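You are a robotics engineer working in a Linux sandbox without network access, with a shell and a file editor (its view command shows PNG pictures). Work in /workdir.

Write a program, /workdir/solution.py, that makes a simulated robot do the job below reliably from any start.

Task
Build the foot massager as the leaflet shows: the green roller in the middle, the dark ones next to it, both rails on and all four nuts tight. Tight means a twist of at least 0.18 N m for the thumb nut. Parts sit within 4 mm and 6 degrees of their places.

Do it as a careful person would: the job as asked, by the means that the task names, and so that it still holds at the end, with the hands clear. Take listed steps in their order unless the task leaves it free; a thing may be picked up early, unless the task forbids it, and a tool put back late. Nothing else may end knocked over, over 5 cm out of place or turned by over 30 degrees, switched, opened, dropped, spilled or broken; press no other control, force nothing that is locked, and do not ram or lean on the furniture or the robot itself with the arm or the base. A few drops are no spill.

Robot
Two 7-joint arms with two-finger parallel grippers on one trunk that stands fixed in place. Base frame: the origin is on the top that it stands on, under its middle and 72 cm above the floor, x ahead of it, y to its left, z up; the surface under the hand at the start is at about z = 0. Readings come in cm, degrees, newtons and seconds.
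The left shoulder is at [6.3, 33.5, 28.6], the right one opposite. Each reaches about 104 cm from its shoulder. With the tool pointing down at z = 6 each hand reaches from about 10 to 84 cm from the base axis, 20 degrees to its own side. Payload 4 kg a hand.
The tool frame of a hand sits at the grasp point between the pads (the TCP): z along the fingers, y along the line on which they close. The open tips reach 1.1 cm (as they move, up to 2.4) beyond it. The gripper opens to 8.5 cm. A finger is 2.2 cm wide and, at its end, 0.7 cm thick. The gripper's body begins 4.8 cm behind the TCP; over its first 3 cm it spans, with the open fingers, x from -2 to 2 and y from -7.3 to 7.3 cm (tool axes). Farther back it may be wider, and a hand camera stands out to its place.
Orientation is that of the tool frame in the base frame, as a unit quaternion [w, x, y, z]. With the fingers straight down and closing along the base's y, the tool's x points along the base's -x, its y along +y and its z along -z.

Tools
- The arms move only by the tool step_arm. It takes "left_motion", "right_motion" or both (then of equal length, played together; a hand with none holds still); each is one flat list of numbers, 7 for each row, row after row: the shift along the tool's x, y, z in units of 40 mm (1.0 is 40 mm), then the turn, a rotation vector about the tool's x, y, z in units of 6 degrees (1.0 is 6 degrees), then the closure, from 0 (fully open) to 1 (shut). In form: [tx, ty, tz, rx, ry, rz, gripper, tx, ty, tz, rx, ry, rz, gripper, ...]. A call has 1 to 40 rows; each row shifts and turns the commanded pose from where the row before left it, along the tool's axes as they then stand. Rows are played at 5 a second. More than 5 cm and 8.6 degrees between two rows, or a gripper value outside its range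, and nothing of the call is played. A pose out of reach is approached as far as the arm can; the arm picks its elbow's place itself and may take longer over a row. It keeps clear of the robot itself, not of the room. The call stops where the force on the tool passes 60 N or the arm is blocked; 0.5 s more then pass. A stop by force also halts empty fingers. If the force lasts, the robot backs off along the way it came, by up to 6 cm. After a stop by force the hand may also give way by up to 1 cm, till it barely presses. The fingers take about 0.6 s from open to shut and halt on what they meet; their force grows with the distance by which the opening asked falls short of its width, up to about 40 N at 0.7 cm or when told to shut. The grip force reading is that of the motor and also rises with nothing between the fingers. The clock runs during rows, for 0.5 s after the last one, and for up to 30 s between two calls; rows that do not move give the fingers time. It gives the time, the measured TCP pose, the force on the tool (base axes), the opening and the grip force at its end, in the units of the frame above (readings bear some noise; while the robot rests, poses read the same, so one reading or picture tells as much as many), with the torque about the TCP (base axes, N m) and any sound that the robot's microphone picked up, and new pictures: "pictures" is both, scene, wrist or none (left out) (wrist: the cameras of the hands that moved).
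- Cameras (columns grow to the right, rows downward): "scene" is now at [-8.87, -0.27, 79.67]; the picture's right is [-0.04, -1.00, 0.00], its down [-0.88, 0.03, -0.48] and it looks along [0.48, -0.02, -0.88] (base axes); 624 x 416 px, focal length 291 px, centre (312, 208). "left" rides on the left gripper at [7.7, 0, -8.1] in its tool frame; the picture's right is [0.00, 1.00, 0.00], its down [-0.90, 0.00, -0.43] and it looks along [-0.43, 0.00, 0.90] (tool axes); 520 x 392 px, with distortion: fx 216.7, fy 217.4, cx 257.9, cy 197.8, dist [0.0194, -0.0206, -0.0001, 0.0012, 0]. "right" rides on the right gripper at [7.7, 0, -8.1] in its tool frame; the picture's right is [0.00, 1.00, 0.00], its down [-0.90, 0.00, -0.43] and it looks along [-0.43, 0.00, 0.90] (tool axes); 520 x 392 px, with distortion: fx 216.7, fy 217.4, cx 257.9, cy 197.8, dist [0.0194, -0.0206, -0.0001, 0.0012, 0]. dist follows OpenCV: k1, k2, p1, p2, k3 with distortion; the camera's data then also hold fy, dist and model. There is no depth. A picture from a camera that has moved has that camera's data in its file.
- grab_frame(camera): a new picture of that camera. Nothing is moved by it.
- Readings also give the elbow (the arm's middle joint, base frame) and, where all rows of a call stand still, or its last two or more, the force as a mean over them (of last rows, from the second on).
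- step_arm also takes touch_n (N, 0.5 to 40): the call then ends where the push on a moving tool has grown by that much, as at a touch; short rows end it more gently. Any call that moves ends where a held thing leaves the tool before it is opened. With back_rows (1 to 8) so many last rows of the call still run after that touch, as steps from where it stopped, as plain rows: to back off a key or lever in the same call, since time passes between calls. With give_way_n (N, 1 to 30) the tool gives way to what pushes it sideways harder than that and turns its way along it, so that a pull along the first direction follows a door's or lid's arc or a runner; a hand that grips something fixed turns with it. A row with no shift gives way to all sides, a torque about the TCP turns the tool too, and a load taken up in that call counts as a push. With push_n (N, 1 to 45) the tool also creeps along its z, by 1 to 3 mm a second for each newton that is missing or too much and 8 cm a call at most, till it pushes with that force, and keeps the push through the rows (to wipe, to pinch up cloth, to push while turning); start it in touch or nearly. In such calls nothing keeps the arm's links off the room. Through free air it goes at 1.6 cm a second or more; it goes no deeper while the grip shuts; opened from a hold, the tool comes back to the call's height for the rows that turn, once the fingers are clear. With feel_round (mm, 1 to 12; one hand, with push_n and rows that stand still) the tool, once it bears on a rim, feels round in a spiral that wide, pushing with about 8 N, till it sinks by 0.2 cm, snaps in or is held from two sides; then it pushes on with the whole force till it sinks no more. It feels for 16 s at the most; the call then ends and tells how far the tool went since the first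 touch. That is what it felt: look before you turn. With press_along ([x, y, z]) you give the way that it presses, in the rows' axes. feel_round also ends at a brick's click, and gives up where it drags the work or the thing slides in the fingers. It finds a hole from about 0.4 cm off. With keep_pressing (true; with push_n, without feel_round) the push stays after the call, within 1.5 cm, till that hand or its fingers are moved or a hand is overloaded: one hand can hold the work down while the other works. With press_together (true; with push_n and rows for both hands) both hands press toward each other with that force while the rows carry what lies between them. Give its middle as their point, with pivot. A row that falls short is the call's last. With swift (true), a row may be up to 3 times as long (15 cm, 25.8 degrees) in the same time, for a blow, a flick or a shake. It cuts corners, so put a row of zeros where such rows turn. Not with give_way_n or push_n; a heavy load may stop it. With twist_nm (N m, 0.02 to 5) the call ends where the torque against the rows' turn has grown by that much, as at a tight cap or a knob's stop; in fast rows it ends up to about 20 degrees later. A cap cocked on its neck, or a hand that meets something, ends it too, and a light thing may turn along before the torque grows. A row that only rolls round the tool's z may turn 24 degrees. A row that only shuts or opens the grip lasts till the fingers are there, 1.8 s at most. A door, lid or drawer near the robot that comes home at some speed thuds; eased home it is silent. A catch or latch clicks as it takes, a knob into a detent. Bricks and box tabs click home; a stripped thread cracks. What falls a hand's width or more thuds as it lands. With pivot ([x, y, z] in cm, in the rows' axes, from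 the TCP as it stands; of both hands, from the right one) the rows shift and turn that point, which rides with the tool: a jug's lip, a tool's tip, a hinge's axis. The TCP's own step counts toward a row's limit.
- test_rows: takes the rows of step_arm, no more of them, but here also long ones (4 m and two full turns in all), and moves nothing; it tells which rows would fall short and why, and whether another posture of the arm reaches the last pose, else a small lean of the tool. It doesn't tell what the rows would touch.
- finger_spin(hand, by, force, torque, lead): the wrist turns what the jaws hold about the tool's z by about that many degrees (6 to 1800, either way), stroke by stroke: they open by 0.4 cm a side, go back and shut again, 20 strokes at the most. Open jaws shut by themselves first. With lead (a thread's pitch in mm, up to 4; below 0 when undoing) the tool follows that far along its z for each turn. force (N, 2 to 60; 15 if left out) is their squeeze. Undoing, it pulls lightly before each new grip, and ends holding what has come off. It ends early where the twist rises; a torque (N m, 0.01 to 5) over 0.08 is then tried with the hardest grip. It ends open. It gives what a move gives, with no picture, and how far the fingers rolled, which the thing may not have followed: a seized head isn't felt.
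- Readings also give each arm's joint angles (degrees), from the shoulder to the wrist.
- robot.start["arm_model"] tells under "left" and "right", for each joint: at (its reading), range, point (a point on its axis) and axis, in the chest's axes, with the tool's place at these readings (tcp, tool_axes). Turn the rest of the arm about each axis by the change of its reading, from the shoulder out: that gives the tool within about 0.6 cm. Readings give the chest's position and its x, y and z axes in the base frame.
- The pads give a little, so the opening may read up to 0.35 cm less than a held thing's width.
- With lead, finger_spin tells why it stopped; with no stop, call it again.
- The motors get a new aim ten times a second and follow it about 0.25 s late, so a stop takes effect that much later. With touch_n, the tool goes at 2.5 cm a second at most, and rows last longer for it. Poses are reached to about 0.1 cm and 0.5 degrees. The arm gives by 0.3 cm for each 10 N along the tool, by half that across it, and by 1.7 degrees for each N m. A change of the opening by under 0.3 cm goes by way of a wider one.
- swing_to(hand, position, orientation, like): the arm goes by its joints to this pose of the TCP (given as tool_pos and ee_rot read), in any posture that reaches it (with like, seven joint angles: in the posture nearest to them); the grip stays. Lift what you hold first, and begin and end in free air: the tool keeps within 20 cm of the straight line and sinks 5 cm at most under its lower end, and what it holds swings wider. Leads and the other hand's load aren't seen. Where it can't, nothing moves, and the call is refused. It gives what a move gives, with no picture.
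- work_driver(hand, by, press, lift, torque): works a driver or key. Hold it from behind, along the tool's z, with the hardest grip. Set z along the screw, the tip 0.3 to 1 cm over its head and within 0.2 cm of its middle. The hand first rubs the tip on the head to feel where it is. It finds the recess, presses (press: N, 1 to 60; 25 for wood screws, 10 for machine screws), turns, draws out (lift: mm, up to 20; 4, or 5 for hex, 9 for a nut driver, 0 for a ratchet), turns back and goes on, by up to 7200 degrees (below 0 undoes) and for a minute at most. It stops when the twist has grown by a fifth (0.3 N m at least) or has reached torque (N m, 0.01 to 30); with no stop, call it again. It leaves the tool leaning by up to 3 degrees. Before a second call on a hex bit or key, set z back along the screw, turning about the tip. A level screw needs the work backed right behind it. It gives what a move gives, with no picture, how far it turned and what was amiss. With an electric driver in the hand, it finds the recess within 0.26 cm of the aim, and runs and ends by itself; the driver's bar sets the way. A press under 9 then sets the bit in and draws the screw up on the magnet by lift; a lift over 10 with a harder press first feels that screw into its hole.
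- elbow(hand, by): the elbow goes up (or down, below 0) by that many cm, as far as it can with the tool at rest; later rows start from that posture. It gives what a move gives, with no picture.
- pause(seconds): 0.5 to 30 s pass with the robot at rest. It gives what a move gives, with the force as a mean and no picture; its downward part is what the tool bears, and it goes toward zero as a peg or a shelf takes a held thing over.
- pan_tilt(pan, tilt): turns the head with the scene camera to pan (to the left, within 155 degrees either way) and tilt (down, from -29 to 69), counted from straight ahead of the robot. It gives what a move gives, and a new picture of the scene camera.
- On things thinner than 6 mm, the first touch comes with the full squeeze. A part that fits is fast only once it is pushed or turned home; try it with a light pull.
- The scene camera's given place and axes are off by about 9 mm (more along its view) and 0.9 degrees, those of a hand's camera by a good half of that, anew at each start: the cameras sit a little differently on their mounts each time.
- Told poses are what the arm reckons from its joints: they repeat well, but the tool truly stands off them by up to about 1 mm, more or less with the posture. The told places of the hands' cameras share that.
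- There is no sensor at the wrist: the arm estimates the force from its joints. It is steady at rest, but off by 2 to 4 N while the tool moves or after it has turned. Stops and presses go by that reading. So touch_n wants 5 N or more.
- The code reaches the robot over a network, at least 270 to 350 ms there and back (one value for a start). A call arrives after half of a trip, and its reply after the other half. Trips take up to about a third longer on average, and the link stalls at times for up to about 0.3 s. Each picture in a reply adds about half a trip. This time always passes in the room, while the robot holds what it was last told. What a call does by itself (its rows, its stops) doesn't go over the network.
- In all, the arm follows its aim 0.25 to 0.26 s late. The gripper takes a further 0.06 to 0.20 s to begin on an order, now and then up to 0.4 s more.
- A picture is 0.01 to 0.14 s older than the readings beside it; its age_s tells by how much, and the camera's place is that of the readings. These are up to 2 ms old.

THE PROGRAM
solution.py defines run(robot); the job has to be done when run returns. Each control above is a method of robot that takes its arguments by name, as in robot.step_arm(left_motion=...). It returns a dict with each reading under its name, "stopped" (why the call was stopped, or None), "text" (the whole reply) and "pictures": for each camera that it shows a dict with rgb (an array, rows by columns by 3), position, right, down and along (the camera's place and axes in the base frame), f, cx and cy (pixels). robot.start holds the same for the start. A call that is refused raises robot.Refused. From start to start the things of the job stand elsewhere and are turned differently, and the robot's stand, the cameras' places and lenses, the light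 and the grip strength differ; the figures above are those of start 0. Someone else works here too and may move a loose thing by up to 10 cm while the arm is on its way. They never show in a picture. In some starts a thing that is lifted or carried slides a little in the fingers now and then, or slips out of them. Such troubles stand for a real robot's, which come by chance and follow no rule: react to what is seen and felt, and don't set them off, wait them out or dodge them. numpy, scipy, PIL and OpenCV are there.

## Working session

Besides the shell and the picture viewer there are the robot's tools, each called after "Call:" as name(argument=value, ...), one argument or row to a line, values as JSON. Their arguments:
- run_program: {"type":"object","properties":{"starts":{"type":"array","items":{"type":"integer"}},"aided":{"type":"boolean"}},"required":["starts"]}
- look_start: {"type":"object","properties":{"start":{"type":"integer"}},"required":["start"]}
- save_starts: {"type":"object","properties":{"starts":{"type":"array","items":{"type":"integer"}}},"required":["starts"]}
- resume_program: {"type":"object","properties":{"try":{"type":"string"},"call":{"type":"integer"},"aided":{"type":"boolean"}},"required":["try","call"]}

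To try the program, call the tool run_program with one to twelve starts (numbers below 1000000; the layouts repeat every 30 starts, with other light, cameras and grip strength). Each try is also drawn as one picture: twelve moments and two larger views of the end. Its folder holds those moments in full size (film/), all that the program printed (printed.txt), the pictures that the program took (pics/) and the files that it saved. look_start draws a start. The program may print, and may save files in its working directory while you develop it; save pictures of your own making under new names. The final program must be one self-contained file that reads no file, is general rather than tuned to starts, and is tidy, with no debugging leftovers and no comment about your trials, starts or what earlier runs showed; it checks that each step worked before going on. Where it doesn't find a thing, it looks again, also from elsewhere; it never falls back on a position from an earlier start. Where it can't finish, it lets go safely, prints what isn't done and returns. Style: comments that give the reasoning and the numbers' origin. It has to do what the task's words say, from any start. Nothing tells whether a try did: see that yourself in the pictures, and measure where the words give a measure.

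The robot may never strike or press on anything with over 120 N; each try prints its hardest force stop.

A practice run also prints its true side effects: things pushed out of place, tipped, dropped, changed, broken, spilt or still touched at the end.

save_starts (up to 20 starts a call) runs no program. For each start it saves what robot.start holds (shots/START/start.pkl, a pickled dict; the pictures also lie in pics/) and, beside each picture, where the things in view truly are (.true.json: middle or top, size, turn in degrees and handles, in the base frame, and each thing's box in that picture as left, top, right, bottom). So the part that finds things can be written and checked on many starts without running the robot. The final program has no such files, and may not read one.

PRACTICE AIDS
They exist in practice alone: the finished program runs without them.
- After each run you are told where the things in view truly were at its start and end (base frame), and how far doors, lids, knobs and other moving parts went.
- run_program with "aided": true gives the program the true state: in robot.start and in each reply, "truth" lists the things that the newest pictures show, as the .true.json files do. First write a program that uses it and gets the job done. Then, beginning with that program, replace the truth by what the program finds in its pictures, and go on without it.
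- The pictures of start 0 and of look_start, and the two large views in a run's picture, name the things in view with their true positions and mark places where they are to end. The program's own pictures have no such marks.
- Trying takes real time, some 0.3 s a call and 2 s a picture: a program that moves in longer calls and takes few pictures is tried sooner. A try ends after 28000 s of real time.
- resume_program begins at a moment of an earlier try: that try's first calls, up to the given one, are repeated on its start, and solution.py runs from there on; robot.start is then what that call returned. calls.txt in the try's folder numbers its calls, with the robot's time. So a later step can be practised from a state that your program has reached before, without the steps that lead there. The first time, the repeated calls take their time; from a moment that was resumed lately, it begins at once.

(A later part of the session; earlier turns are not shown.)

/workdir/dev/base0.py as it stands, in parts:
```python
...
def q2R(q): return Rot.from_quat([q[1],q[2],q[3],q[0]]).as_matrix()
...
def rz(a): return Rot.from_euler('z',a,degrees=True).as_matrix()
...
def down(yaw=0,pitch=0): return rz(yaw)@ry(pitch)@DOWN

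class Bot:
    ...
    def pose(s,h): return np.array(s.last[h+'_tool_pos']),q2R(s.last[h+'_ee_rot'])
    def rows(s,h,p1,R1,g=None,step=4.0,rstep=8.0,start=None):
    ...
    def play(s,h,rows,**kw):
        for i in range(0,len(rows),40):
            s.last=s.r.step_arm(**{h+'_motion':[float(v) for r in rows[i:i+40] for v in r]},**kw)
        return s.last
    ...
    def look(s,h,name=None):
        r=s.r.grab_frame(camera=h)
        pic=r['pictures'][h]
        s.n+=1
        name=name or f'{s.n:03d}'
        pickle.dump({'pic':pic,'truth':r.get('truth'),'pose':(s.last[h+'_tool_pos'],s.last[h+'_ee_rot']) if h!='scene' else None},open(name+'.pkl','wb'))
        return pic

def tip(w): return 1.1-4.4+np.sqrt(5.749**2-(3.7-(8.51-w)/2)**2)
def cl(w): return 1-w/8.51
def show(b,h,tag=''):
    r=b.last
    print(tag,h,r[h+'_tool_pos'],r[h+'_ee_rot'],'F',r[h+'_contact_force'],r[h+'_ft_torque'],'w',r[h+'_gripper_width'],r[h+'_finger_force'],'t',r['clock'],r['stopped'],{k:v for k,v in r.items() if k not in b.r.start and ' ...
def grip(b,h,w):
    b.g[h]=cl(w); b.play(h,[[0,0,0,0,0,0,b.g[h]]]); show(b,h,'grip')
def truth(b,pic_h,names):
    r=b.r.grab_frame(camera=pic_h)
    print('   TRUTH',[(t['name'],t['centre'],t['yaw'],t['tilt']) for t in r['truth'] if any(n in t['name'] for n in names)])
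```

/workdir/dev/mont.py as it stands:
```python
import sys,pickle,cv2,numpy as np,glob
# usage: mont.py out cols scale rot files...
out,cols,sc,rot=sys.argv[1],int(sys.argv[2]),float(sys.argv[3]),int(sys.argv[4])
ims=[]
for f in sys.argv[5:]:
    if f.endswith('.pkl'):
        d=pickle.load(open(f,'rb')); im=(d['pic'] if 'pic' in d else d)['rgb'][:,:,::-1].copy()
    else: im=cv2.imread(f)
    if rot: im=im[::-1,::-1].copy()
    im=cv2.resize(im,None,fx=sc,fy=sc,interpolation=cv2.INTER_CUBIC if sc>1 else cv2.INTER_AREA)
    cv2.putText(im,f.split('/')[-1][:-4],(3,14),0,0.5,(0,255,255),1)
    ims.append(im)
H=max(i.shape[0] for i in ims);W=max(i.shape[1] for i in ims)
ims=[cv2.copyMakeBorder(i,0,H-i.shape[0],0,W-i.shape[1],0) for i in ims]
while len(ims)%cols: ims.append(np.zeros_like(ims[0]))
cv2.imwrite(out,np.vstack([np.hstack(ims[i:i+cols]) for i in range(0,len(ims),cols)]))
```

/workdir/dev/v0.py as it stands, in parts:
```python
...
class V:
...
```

View /workdir/v/a.png

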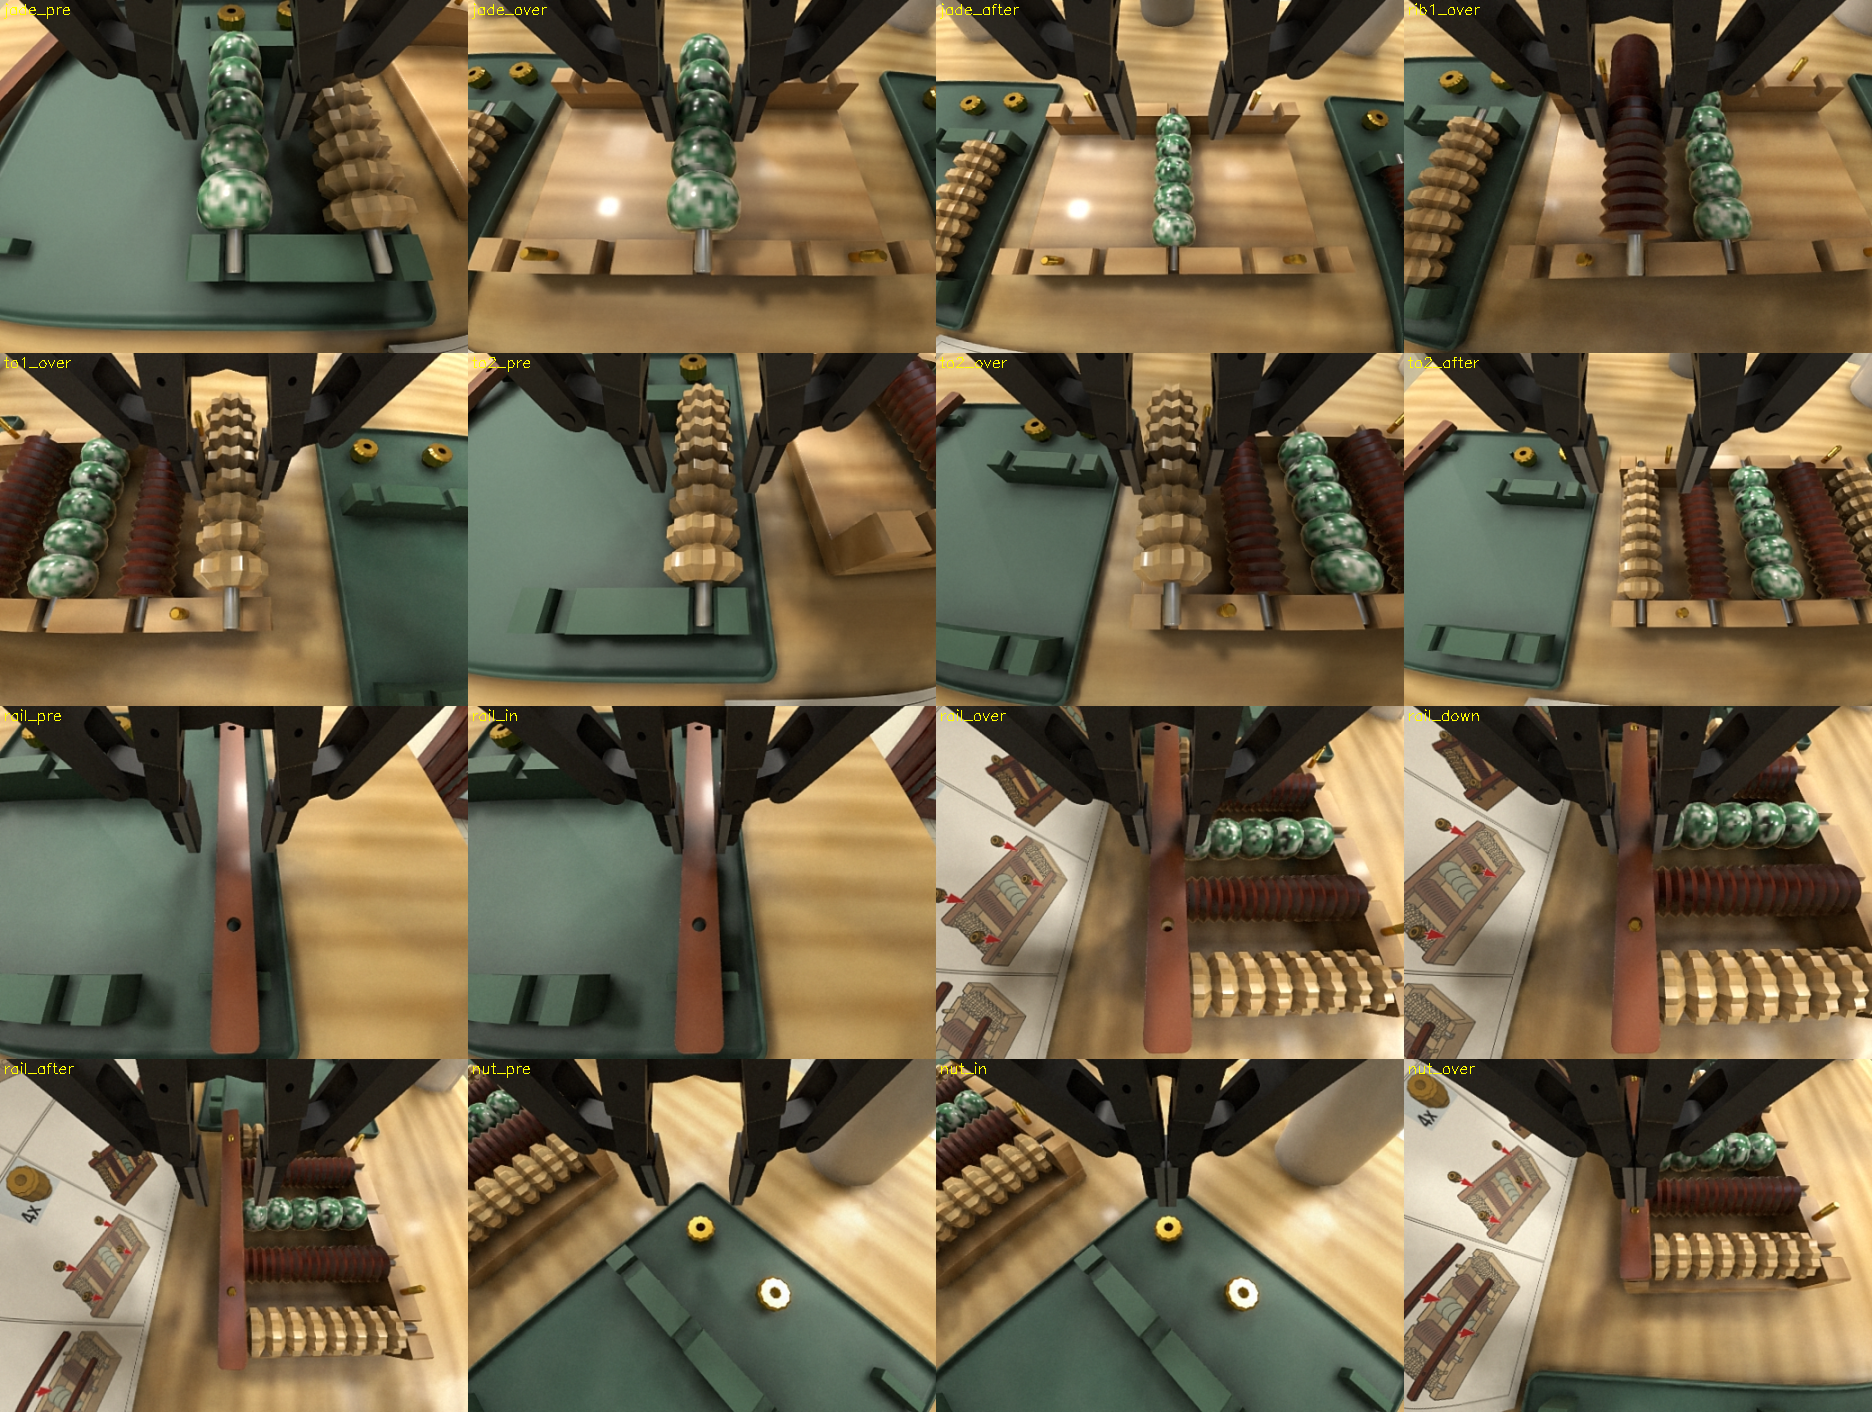

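```bash
cd /workdir; python3 - <<'EOF'
import sys; sys.path.insert(0,'dev')
from v0 import *
from base0 import q2R
import json
A=[];B=[]
for f in sorted(glob.glob('runs/005_start0/*.pkl')):
    v=V(f); p,q=v.d['pose']; R=q2R(q)
    A.append(R.T@(v.p0-p)); B.append(R.T@v.R0)
for s in range(30):
    st=pickle.load(open(f'shots/{s}/start.pkl','rb'))
    for h in ('left','right'):
        p=st['pictures'][h]; R=q2R(st[h+'_ee_rot']); t=np.array(st[h+'_tool_pos'])
        A.append(R.T@(p['position']-t)); B.append(R.T@np.array([p['right'],p['down'],p['along']]).T)
A=np.array(A); Bm=Rot.from_matrix(np.array(B))
print(A[:58].mean(0),A[:58].std(0),A[58:].mean(0),A[58:].std(0))
print(Bm[:58].mean().as_matrix(),Bm[58:].mean().as_matrix(),np.degrees((Bm.mean().inv()*Bm).as_rotvec()).std(0))
for f in sorted(glob.glob('runs/005_start0/gr*.pkl')):
    v=V(f); print(v.d['pose'],v.p0,v.R0[:,2])
EOF
grep -n "" runs/006_start0/calls.txt | sed -n 50,94p | cut -c1-100
```

```text
[ 7.693 -0.011 -8.173] [0.028 0.035 0.021] [ 7.678 -0.009 -8.178] [0.028 0.03  0.023]
[[ 0.001 -0.902 -0.431]
 [ 1.     0.     0.001]
 [-0.001 -0.431  0.902]] [[-0.    -0.903 -0.43 ]
 [ 1.    -0.     0.   ]
 [-0.    -0.43   0.903]] [0.074 0.06  0.057]
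([35.08, -30.03, 25.01], [-0.003, 0.381, 0.925, 0.001]) [ 29.6  -24.67  33.23] [ 0.304 -0.299 -0.904]
([35.08, -30.03, 25.01], [-0.003, 0.381, 0.925, 0.001]) [ 29.6  -24.67  33.23] [ 0.304 -0.299 -0.904]
([35.08, -30.03, 25.0], [-0.003, 0.381, 0.925, 0.001]) [ 29.6  -24.66  33.23] [ 0.304 -0.299 -0.904]
([35.08, -30.02, 25.0], [-0.003, 0.381, 0.925, 0.001]) [ 29.6  -24.66  33.23] [ 0.304 -0.299 -0.905]
([35.08, -30.03, 25.0], [-0.003, 0.381, 0.925, 0.001]) [ 29.6  -24.66  33.22] [ 0.304 -0.299 -0.905]
([35.08, -30.02, 25.0], [-0.003, 0.381, 0.925, 0.001]) [ 29.6  -24.66  33.22] [ 0.304 -0.299 -0.905]
([35.08, -30.02, 24.99], [-0.003, 0.381, 0.925, 0.001]) [ 29.6  -24.66  33.22] [ 0.304 -0.299 -0.904]
([35.08, -30.02, 24.99], [-0.003, 0.381, 0.925, 0.001]) [ 29.59 -24.66  33.21] [ 0.304 -0.299 -0.905]
50:50 89.3 s step_arm
51:51 91.4 s step_arm
52:52 93.3 s step_arm
53:53 95.0 s step_arm
54:54 95.3 s grab_frame
55:55 97.0 s step_arm
56:56 98.8 s step_arm
57:57 100.3 s step_arm
58:58 101.4 s step_arm
59:59 101.8 s grab_frame
60:60 104.6 s step_arm
61:61 106.1 s step_arm
62:62 107.3 s step_arm
63:63 107.7 s grab_frame
64:64 109.9 s step_arm
65:65 112.3 s step_arm
66:66 113.9 s step_arm
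67:67 114.3 s grab_frame
68:68 115.7 s step_arm
69:69 116.0 s grab_frame
70:70 118.2 s step_arm
71:71 121.7 s step_arm
72:72 123.0 s step_arm
73:73 123.3 s grab_frame
74:74 124.5 s step_arm
75:75 126.8 s step_arm
76:76 127.1 s grab_frame
77:77 129.1 s step_arm
78:78 131.1 s step_arm
79:79 131.4 s grab_frame
80:80 134.6 s step_arm
81:81 137.7 s step_arm
82:82 138.1 s grab_frame
83:83 139.7 s step_arm
84:84 140.1 s grab_frame
85:85 141.7 s step_arm
86:86 144.1 s step_arm
87:87 145.3 s step_arm
88:88 145.6 s grab_frame
89:89 146.8 s step_arm
90:90 149.1 s step_arm
91:91 149.4 s grab_frame
92:92 152.0 s finger_spin
93:93 152.3 s grab_frame
94:94 152.8 s grab_frame
```

```bash
cd /workdir; cat dev/base0.py > solution.py; cat >> solution.py <<'EOF'

O=np.array([36.28,3.3,0]);F=rz(-86)
class Bot2(Bot):
    def __init__(s,robot):
        super().__init__(robot); s.cmd={h:Bot.pose(s,h) for h in ('left','right')}
    def go(s,h,p,R=None,g=None,step=4.0,rstep=8.0,**kw):
        r=s.play(h,s.rows(h,p,R,g,step,rstep,start=s.cmd[h]),**kw)
        q,Q=s.pose(h); s.cmd[h]=(np.array(p,float),R) if not r['stopped'] else (q,R)
        print(h,'go',np.round(p,2),'err',np.round(q-p,2),np.round(np.degrees(Rot.from_matrix(Q@R.T).as_rotvec()),2),'F',r[h+'_contact_force'],'w',r[h+'_gripper_width'],r[h+'_finger_force'],'t',r['clock'],bool(r['stopped']),r[h+'_joint angles'])
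        return r
def run(robot):
    b=Bot2(robot)
    h='left'; b.g[h]=cl(4.6); b.g['right']=cl(4.6)
    dz=tip(3.4)-0.9
    q=O+F@[-11.2,0.1,0]
    b.go(h,q+[0,0,13],down(-176)); b.look(h,'a0')
    b.go(h,q+[0,0,4+dz],down(-176),step=2); b.look(h,'a1'); grip(b,h,0)
    q=O+F@[-11.2,-0.05,0]
    b.go(h,q+[0,0,4+dz],down(-176)); b.look(h,'a2'); grip(b,h,4.6)
    b.go(h,q+[0,0,13],down(-176)); truth(b,h,['roller','rail','frame'])
    b.go(h,[36,38,18],down(-180))
    h='right'
    dz=tip(2.55)
    b.go(h,[26,-18,14],down(-135),g=cl(4))
    b.go(h,[26,-18,0.5+0.6+dz],down(-135),step=2); b.look(h,'nut_pre')
    grip(b,h,0); b.look(h,'nut_in')
    b.go(h,[26,-18,14],down(-135),step=2)
    q=O+F@[8.4,7.4,0]
    b.go(h,q+[0,0,14],down(-176))
    b.go(h,q+[0,0,7.5+.6+dz],down(-176)); b.look(h,'nut_over')
    b.go(h,q+[0,0,5.7+.6+dz],down(-176),step=.3,touch_n=6); show(b,h); b.look(h,'nut_down')
    truth(b,h,['nut','rail','frame'])
    b.last=robot.finger_spin(hand=h,by=720,lead=1.0); print(b.last['text']); b.look(h,'nut_spin')
    truth(b,h,['nut','rail','frame'])
EOF
```

```text
(no output)
```

Call:
resume_program(
  try="runs/006_start0",
  call=79,
  aided=true,
)

```text
start 0: the program ran to its end; ended at 185 s after 26 calls; force stops 0; side effects: massager frame is still touched; picture: runs/007_start0/film.png
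truly, at the start (base frame, cm): massager frame middle [36.3, 3.3, 3.5], turned -86.0 degrees; ribbed roller middle [40.0, 39.4, 2.9], turned -90.0 degrees; toothed roller middle [40.0, 33.2, 2.9], turned -90.0 degrees; ribbed roller middle [40.0, 27.0, 2.9], turned -90.0 degrees; cover rail middle [36.0, 46.5, 2.2], turned 0.0 degrees; toothed roller middle [40.0, -17.0, 2.9], turned -90.0 degrees; jade roller middle [40.0, -23.2, 2.9], turned -90.0 degrees; cover rail middle [34.5, -40.5, 1.5], turned -22.0 degrees; thumb nut middle [26.0, 28.0, 1.4], turned -90.0 degrees; thumb nut middle [26.0, 36.0, 1.4], turned -90.0 degrees; thumb nut middle [26.0, -18.0, 1.4], turned -90.0 degrees; thumb nut middle [26.8, -23.6, 1.4], turned -131.0 degrees; rubber bands drawer middle [67.7, 0.4, 30.4], slid to 0.0 (shut 0.0, open 9.0); spare batteries drawer middle [67.7, -8.8, 37.0], slid to 0.0 (shut 0.0, open 9.0); hose washers drawer middle [67.7, 0.4, 37.0], slid to 0.0 (shut 0.0, open 9.0); foot massager leaflet middle [60.9, 5.0, 13.3], turned -90.0 degrees
truly, at the end (base frame, cm): massager frame middle [36.3, 3.3, 3.5], turned -86.0 degrees; ribbed roller middle [35.9, 8.9, 4.0], turned -86.0 degrees; toothed roller middle [35.5, 14.5, 4.0], turned -86.0 degrees; ribbed roller middle [36.7, -2.2, 4.0], turned -86.0 degrees; cover rail middle [43.7, 3.9, 6.0], turned 94.0 degrees; toothed roller middle [37.1, -7.9, 4.0], turned -86.0 degrees; jade roller middle [36.3, 3.4, 4.0], turned -86.0 degrees; cover rail middle [34.5, -40.5, 1.5], turned -22.0 degrees; thumb nut middle [26.0, 28.0, 1.4], turned -90.0 degrees; thumb nut middle [26.0, 36.0, 1.4], turned -90.0 degrees; thumb nut middle [50.1, -4.5, 1.2], turned -123.0 degrees; thumb nut middle [26.8, -23.6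, 1.4], turned -131.0 degrees; green roller tray middle [36.0, 36.5, 1.6], turned -90.0 degrees; foot massager leaflet middle [60.9, 5.0, 13.3], turned -90.0 degrees; green spares tray middle [36.0, -26.5, 1.6], turned -90.0 degrees; odds and ends drawer middle [67.7, -8.8, 30.4], slid to 0.0 (shut 0.0, open 9.0)
truly, parts that move: rubber bands drawer slides from 0 (shut) to 90 (open) mm: 0 at the start, 0 to 0 on the way, 0 at the end; spare batteries drawer slides from 0 (shut) to 90 (open) mm: 0 at the start, 0 to 0 on the way, 0 at the end; hose washers drawer slides from 0 (shut) to 90 (open) mm: 0 at the start, 0 to 0 on the way, 0 at the end; flat batteries drawer slides from 0 (shut) to 90 (open) mm: 0 at the start, 0 to 0 on the way, 0 at the end; coat buttons drawer slides from 0 (shut) to 90 (open) mm: 0 at the start, 0 to 0 on the way, 0 at the end; spare pegs drawer slides from 0 (shut) to 90 (open) mm: 0 at the start, 0 to 0 on the way, 0 at the end; odds and ends drawer slides from 0 (shut) to 90 (open) mm: 0 at the start, 0 to 0 on the way, 0 at the end
.9, 134.7, 1.6, 36.6, 6.6]
right go [44.25 -4.56 14.  ] err [-0.01  0.   -0.05] [-0.12  0.11 -0.1 ] F [0.9, -0.8, -1.0] w 2.56 39.6 t 157.1 False [38.8, 32.7, 3.5, 94.7, -2.4, 52.9, -30.5]
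right go [44.25 -4.56 10.5 ] err [ 0.03 -0.04  0.03] [ 0.12 -0.11 -0.1 ] F [-0.4, -0.5, -1.4] w 2.56 39.9 t 158.2 False [38.5, 35.6, 3.2, 97.2, -2.6, 47.2, -30.2]
right go [44.25 -4.56  8.7 ] err [0.06 0.03 0.86] [ 0.11  0.   -0.1 ] F [-0.3, 0.5, 0.4] w 2.56 39.9 t 160.8 True [38.5, 36.6, 3.2, 97.5, -2.7, 46.0, -30.2]
 right [44.31, -4.53, 9.56] [-0.001, 0.999, 0.034, 0.0] F [-0.3, 0.5, 0.4] [-0.08, -0.12, 0.11] w 2.56 39.9 t 160.8 stopped in row 7 (right hand): the force on the tool changed by as much as was asked; the commanded pose now lies on the row's line, as far along as the tool got {'stopped in row 7 (right hand)': "the force on the tool changed by as much as was asked; the commanded pose now lies on the row's line, as far along as the tool got"}
   TRUTH [('massager frame', [36.3, 3.3, 3.5], -86.0, 0), ('cover rail', [43.7, 3.8, 6.0], 94.0, 10), ('cover rail', [34.5, -40.5, 1.5], -22.0, 5), ('thumb nut', [26.0, 28.0, 1.4], -90.0, 0), ('thumb nut', [26.0, 36.0, 1.4], -90.0, 0), ('thumb nut', [44.3, -4.5, 7.5], -139.0, 1), ('thumb nut', [26.8, -23.6, 1.4], -131.0, 0)]
clock: 183.8
left_tool_pos: [36.08, 38.02, 17.99]
left_ee_rot: [0.003, 1.0, -0.002, 0.0]
left_contact_force: [-2.7, -0.2, -0.3]
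left_mean force: [-2.74, 0.13, -0.08]
left_ft_torque: [-0.14, -0.08, -0.19]
left_gripper_width: 4.6
left_finger_force: 0.1
left_joint angles: [26.9, 11.3, 43.2, 123.4, -10.6, 48.8, 23.0]
left_elbow: [14.0, 29.69, 69.79]
right_tool_pos: [44.26, -4.49, 9.28]
right_ee_rot: [0.001, 0.993, 0.119, -0.001]
right_contact_force: [-1.5, -0.6, 0.5]
right_mean force: [-1.29, -0.45, 0.49]
right_ft_torque: [0.06, -0.57, 0.32]
right_gripper_width: 0.0
right_finger_force: 32.7
right_joint angles: [36.5, 37.0, -0.1, 97.2, 0.1, 46.0, -22.9]
right_elbow: [26.72, -18.39, 62.2]
chest position: [-0.02, -0.01, 28.57]
chest axes: [[1.0, 0.0, 0.0], [0.0, 1.0, 0.0], [0.0, 0.0, 1.0]]
head pan, tilt: [-2.2, 61.3]
fingers rolled: 170.0
strokes: 2
stopped: the grip shut on nothing
   TRUTH [('massager frame', [36.3, 3.3, 3.5], -86.0, 0), ('cover rail', [43.7, 3.9, 6.0], 94.0, 10), ('cover rail', [34.5, -40.5, 1.5], -22.0, 5), ('thumb nut', [26.0, 28.0, 1.4], -90.0, 0), ('thumb nut', [26.0, 36.0, 1.4], -90.0, 0), ('thumb nut', [50.1, -4.5, 1.2], -123.0, 51), ('thumb nut', [26.8, -23.6, 1.4], -131.0, 0)]
```

```bash
cd /workdir; R=runs/007_start0; cut -c1-250 $R/printed.txt | head -22; python3 dev/mont.py v/a.png 3 1.2 1 $R/{a0,a1,a2,nut_pre,nut_in,nut_over,nut_down,nut_spin}.pkl
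```

```text
left go [35.6  14.48 13.  ] err [-0.01 -0.06  0.11] [-0.01  0.23 -0.1 ] F [-0.2, -0.4, -0.4] w 4.56 0.1 t 135.0 False [57.2, 22.2, 33.0, 120.1, -17.8, 42.6, -16.7]
left go [35.6  14.48  5.43] err [0.   0.   0.07] [-0.01  0.23 -0.1 ] F [-1.2, -1.7, -0.6] w 4.56 0.1 t 137.3 False [50.7, 32.1, 25.8, 124.5, -28.4, 29.3, -7.1]
grip left [35.59, 14.49, 5.53] [0.0, 0.999, 0.034, -0.002] F [-1.3, -0.4, 0.1] [-0.05, -0.03, -0.15] w 3.44 39.8 t 139.6 None {'left_mean force': [-1.19, -0.4, -0.38], 'right_mean force': [1.45, -1.09, -0.22]}
left go [35.45 14.47  5.43] err [0.04 0.   0.11] [-0.01  0.23 -0.1 ] F [-0.5, -0.9, -1.1] w 3.44 39.8 t 140.6 False [50.8, 32.0, 25.8, 124.7, -28.4, 29.2, -7.2]
grip left [35.49, 14.4, 5.52] [0.0, 0.999, 0.034, -0.002] F [-2.0, -1.3, -1.2] [0.21, -0.04, -0.07] w 4.6 0.1 t 142.4 None {'left_mean force': [-1.26, -1.1, -1.21], 'right_mean force': [1.66, -1.62, -0.83]}
left go [35.45 14.47 13.  ] err [-0.06  0.03  0.04] [-0.12  0.11  0.01] F [-2.8, -1.4, -0.7] w 4.6 0.0 t 143.7 False [57.7, 22.1, 33.7, 120.7, -18.3, 42.2, -16.2]
   TRUTH [('massager frame', [36.3, 3.3, 3.5], -86.0, 0), ('ribbed roller', [35.9, 8.9, 4.0], -86.0, 0), ('toothed roller', [35.5, 14.5, 4.0], -86.0, 0), ('ribbed roller', [36.7, -2.2, 4.0], -86.0, 0), ('cover rail', [43.7, 3.8, 6.0], 94.0, 10), ('to
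left go [36 38 18] err [0.08 0.07 0.01] [-0.34 -0.11 -0.11] F [-0.3, 0.2, 0.2] w 4.6 0.0 t 146.6 False [26.7, 11.2, 43.3, 123.4, -10.8, 48.9, 23.2]
right go [ 26 -18  14] err [-0.03  0.05 -0.03] [-0.06 -0.15  0.18] F [0.9, -0.8, -1.2] w 4.05 0.2 t 148.6 False [31.6, 8.8, -5.8, 134.7, 1.7, 36.5, 6.6]
right go [ 26.  -18.    3.5] err [-0.02  0.02 -0.01] [ 0.15 -0.06  0.03] F [0.0, 1.4, -1.5] w 4.05 0.1 t 150.7 False [35.0, 28.7, -2.0, 142.5, 5.7, 8.8, 2.8]
grip right [25.98, -17.98, 3.48] [0.0, 0.924, 0.383, 0.001] F [-1.3, 1.4, -0.6] [-0.04, -0.15, 0.05] w 2.6 40.0 t 152.5 None {'left_mean force': [-3.06, -1.79, -0.95], 'right_mean force': [-1.36, 1.33, -0.65]}
right go [ 26 -18  14] err [-0.05  0.    0.04] [0.11 0.04 0.03] F [-1.0, 0.0, -2.9] w 2.6 39.6 t 155.1 False [30.3, 8.7, -6.9, 134.7, 1.6, 36.6, 6.6]
right go [44.25 -4.56 14.  ] err [-0.01  0.   -0.05] [-0.12  0.11 -0.1 ] F [0.9, -0.8, -1.0] w 2.56 39.6 t 157.1 False [38.8, 32.7, 3.5, 94.7, -2.4, 52.9, -30.5]
right go [44.25 -4.56 10.5 ] err [ 0.03 -0.04  0.03] [ 0.12 -0.11 -0.1 ] F [-0.4, -0.5, -1.4] w 2.56 39.9 t 158.2 False [38.5, 35.6, 3.2, 97.2, -2.6, 47.2, -30.2]
right go [44.25 -4.56  8.7 ] err [0.06 0.03 0.86] [ 0.11  0.   -0.1 ] F [-0.3, 0.5, 0.4] w 2.56 39.9 t 160.8 True [38.5, 36.6, 3.2, 97.5, -2.7, 46.0, -30.2]
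 right [44.31, -4.53, 9.56] [-0.001, 0.999, 0.034, 0.0] F [-0.3, 0.5, 0.4] [-0.08, -0.12, 0.11] w 2.56 39.9 t 160.8 stopped in row 7 (right hand): the force on the tool changed by as much as was asked; the commanded pose now lies on the row's line, a
   TRUTH [('massager frame', [36.3, 3.3, 3.5], -86.0, 0), ('cover rail', [43.7, 3.8, 6.0], 94.0, 10), ('cover rail', [34.5, -40.5, 1.5], -22.0, 5), ('thumb nut', [26.0, 28.0, 1.4], -90.0, 0), ('thumb nut', [26.0, 36.0, 1.4], -90.0, 0), ('thumb nut', 
clock: 183.8
left_tool_pos: [36.08, 38.02, 17.99]
left_ee_rot: [0.003, 1.0, -0.002, 0.0]
left_contact_force: [-2.7, -0.2, -0.3]
left_mean force: [-2.74, 0.13, -0.08]
```

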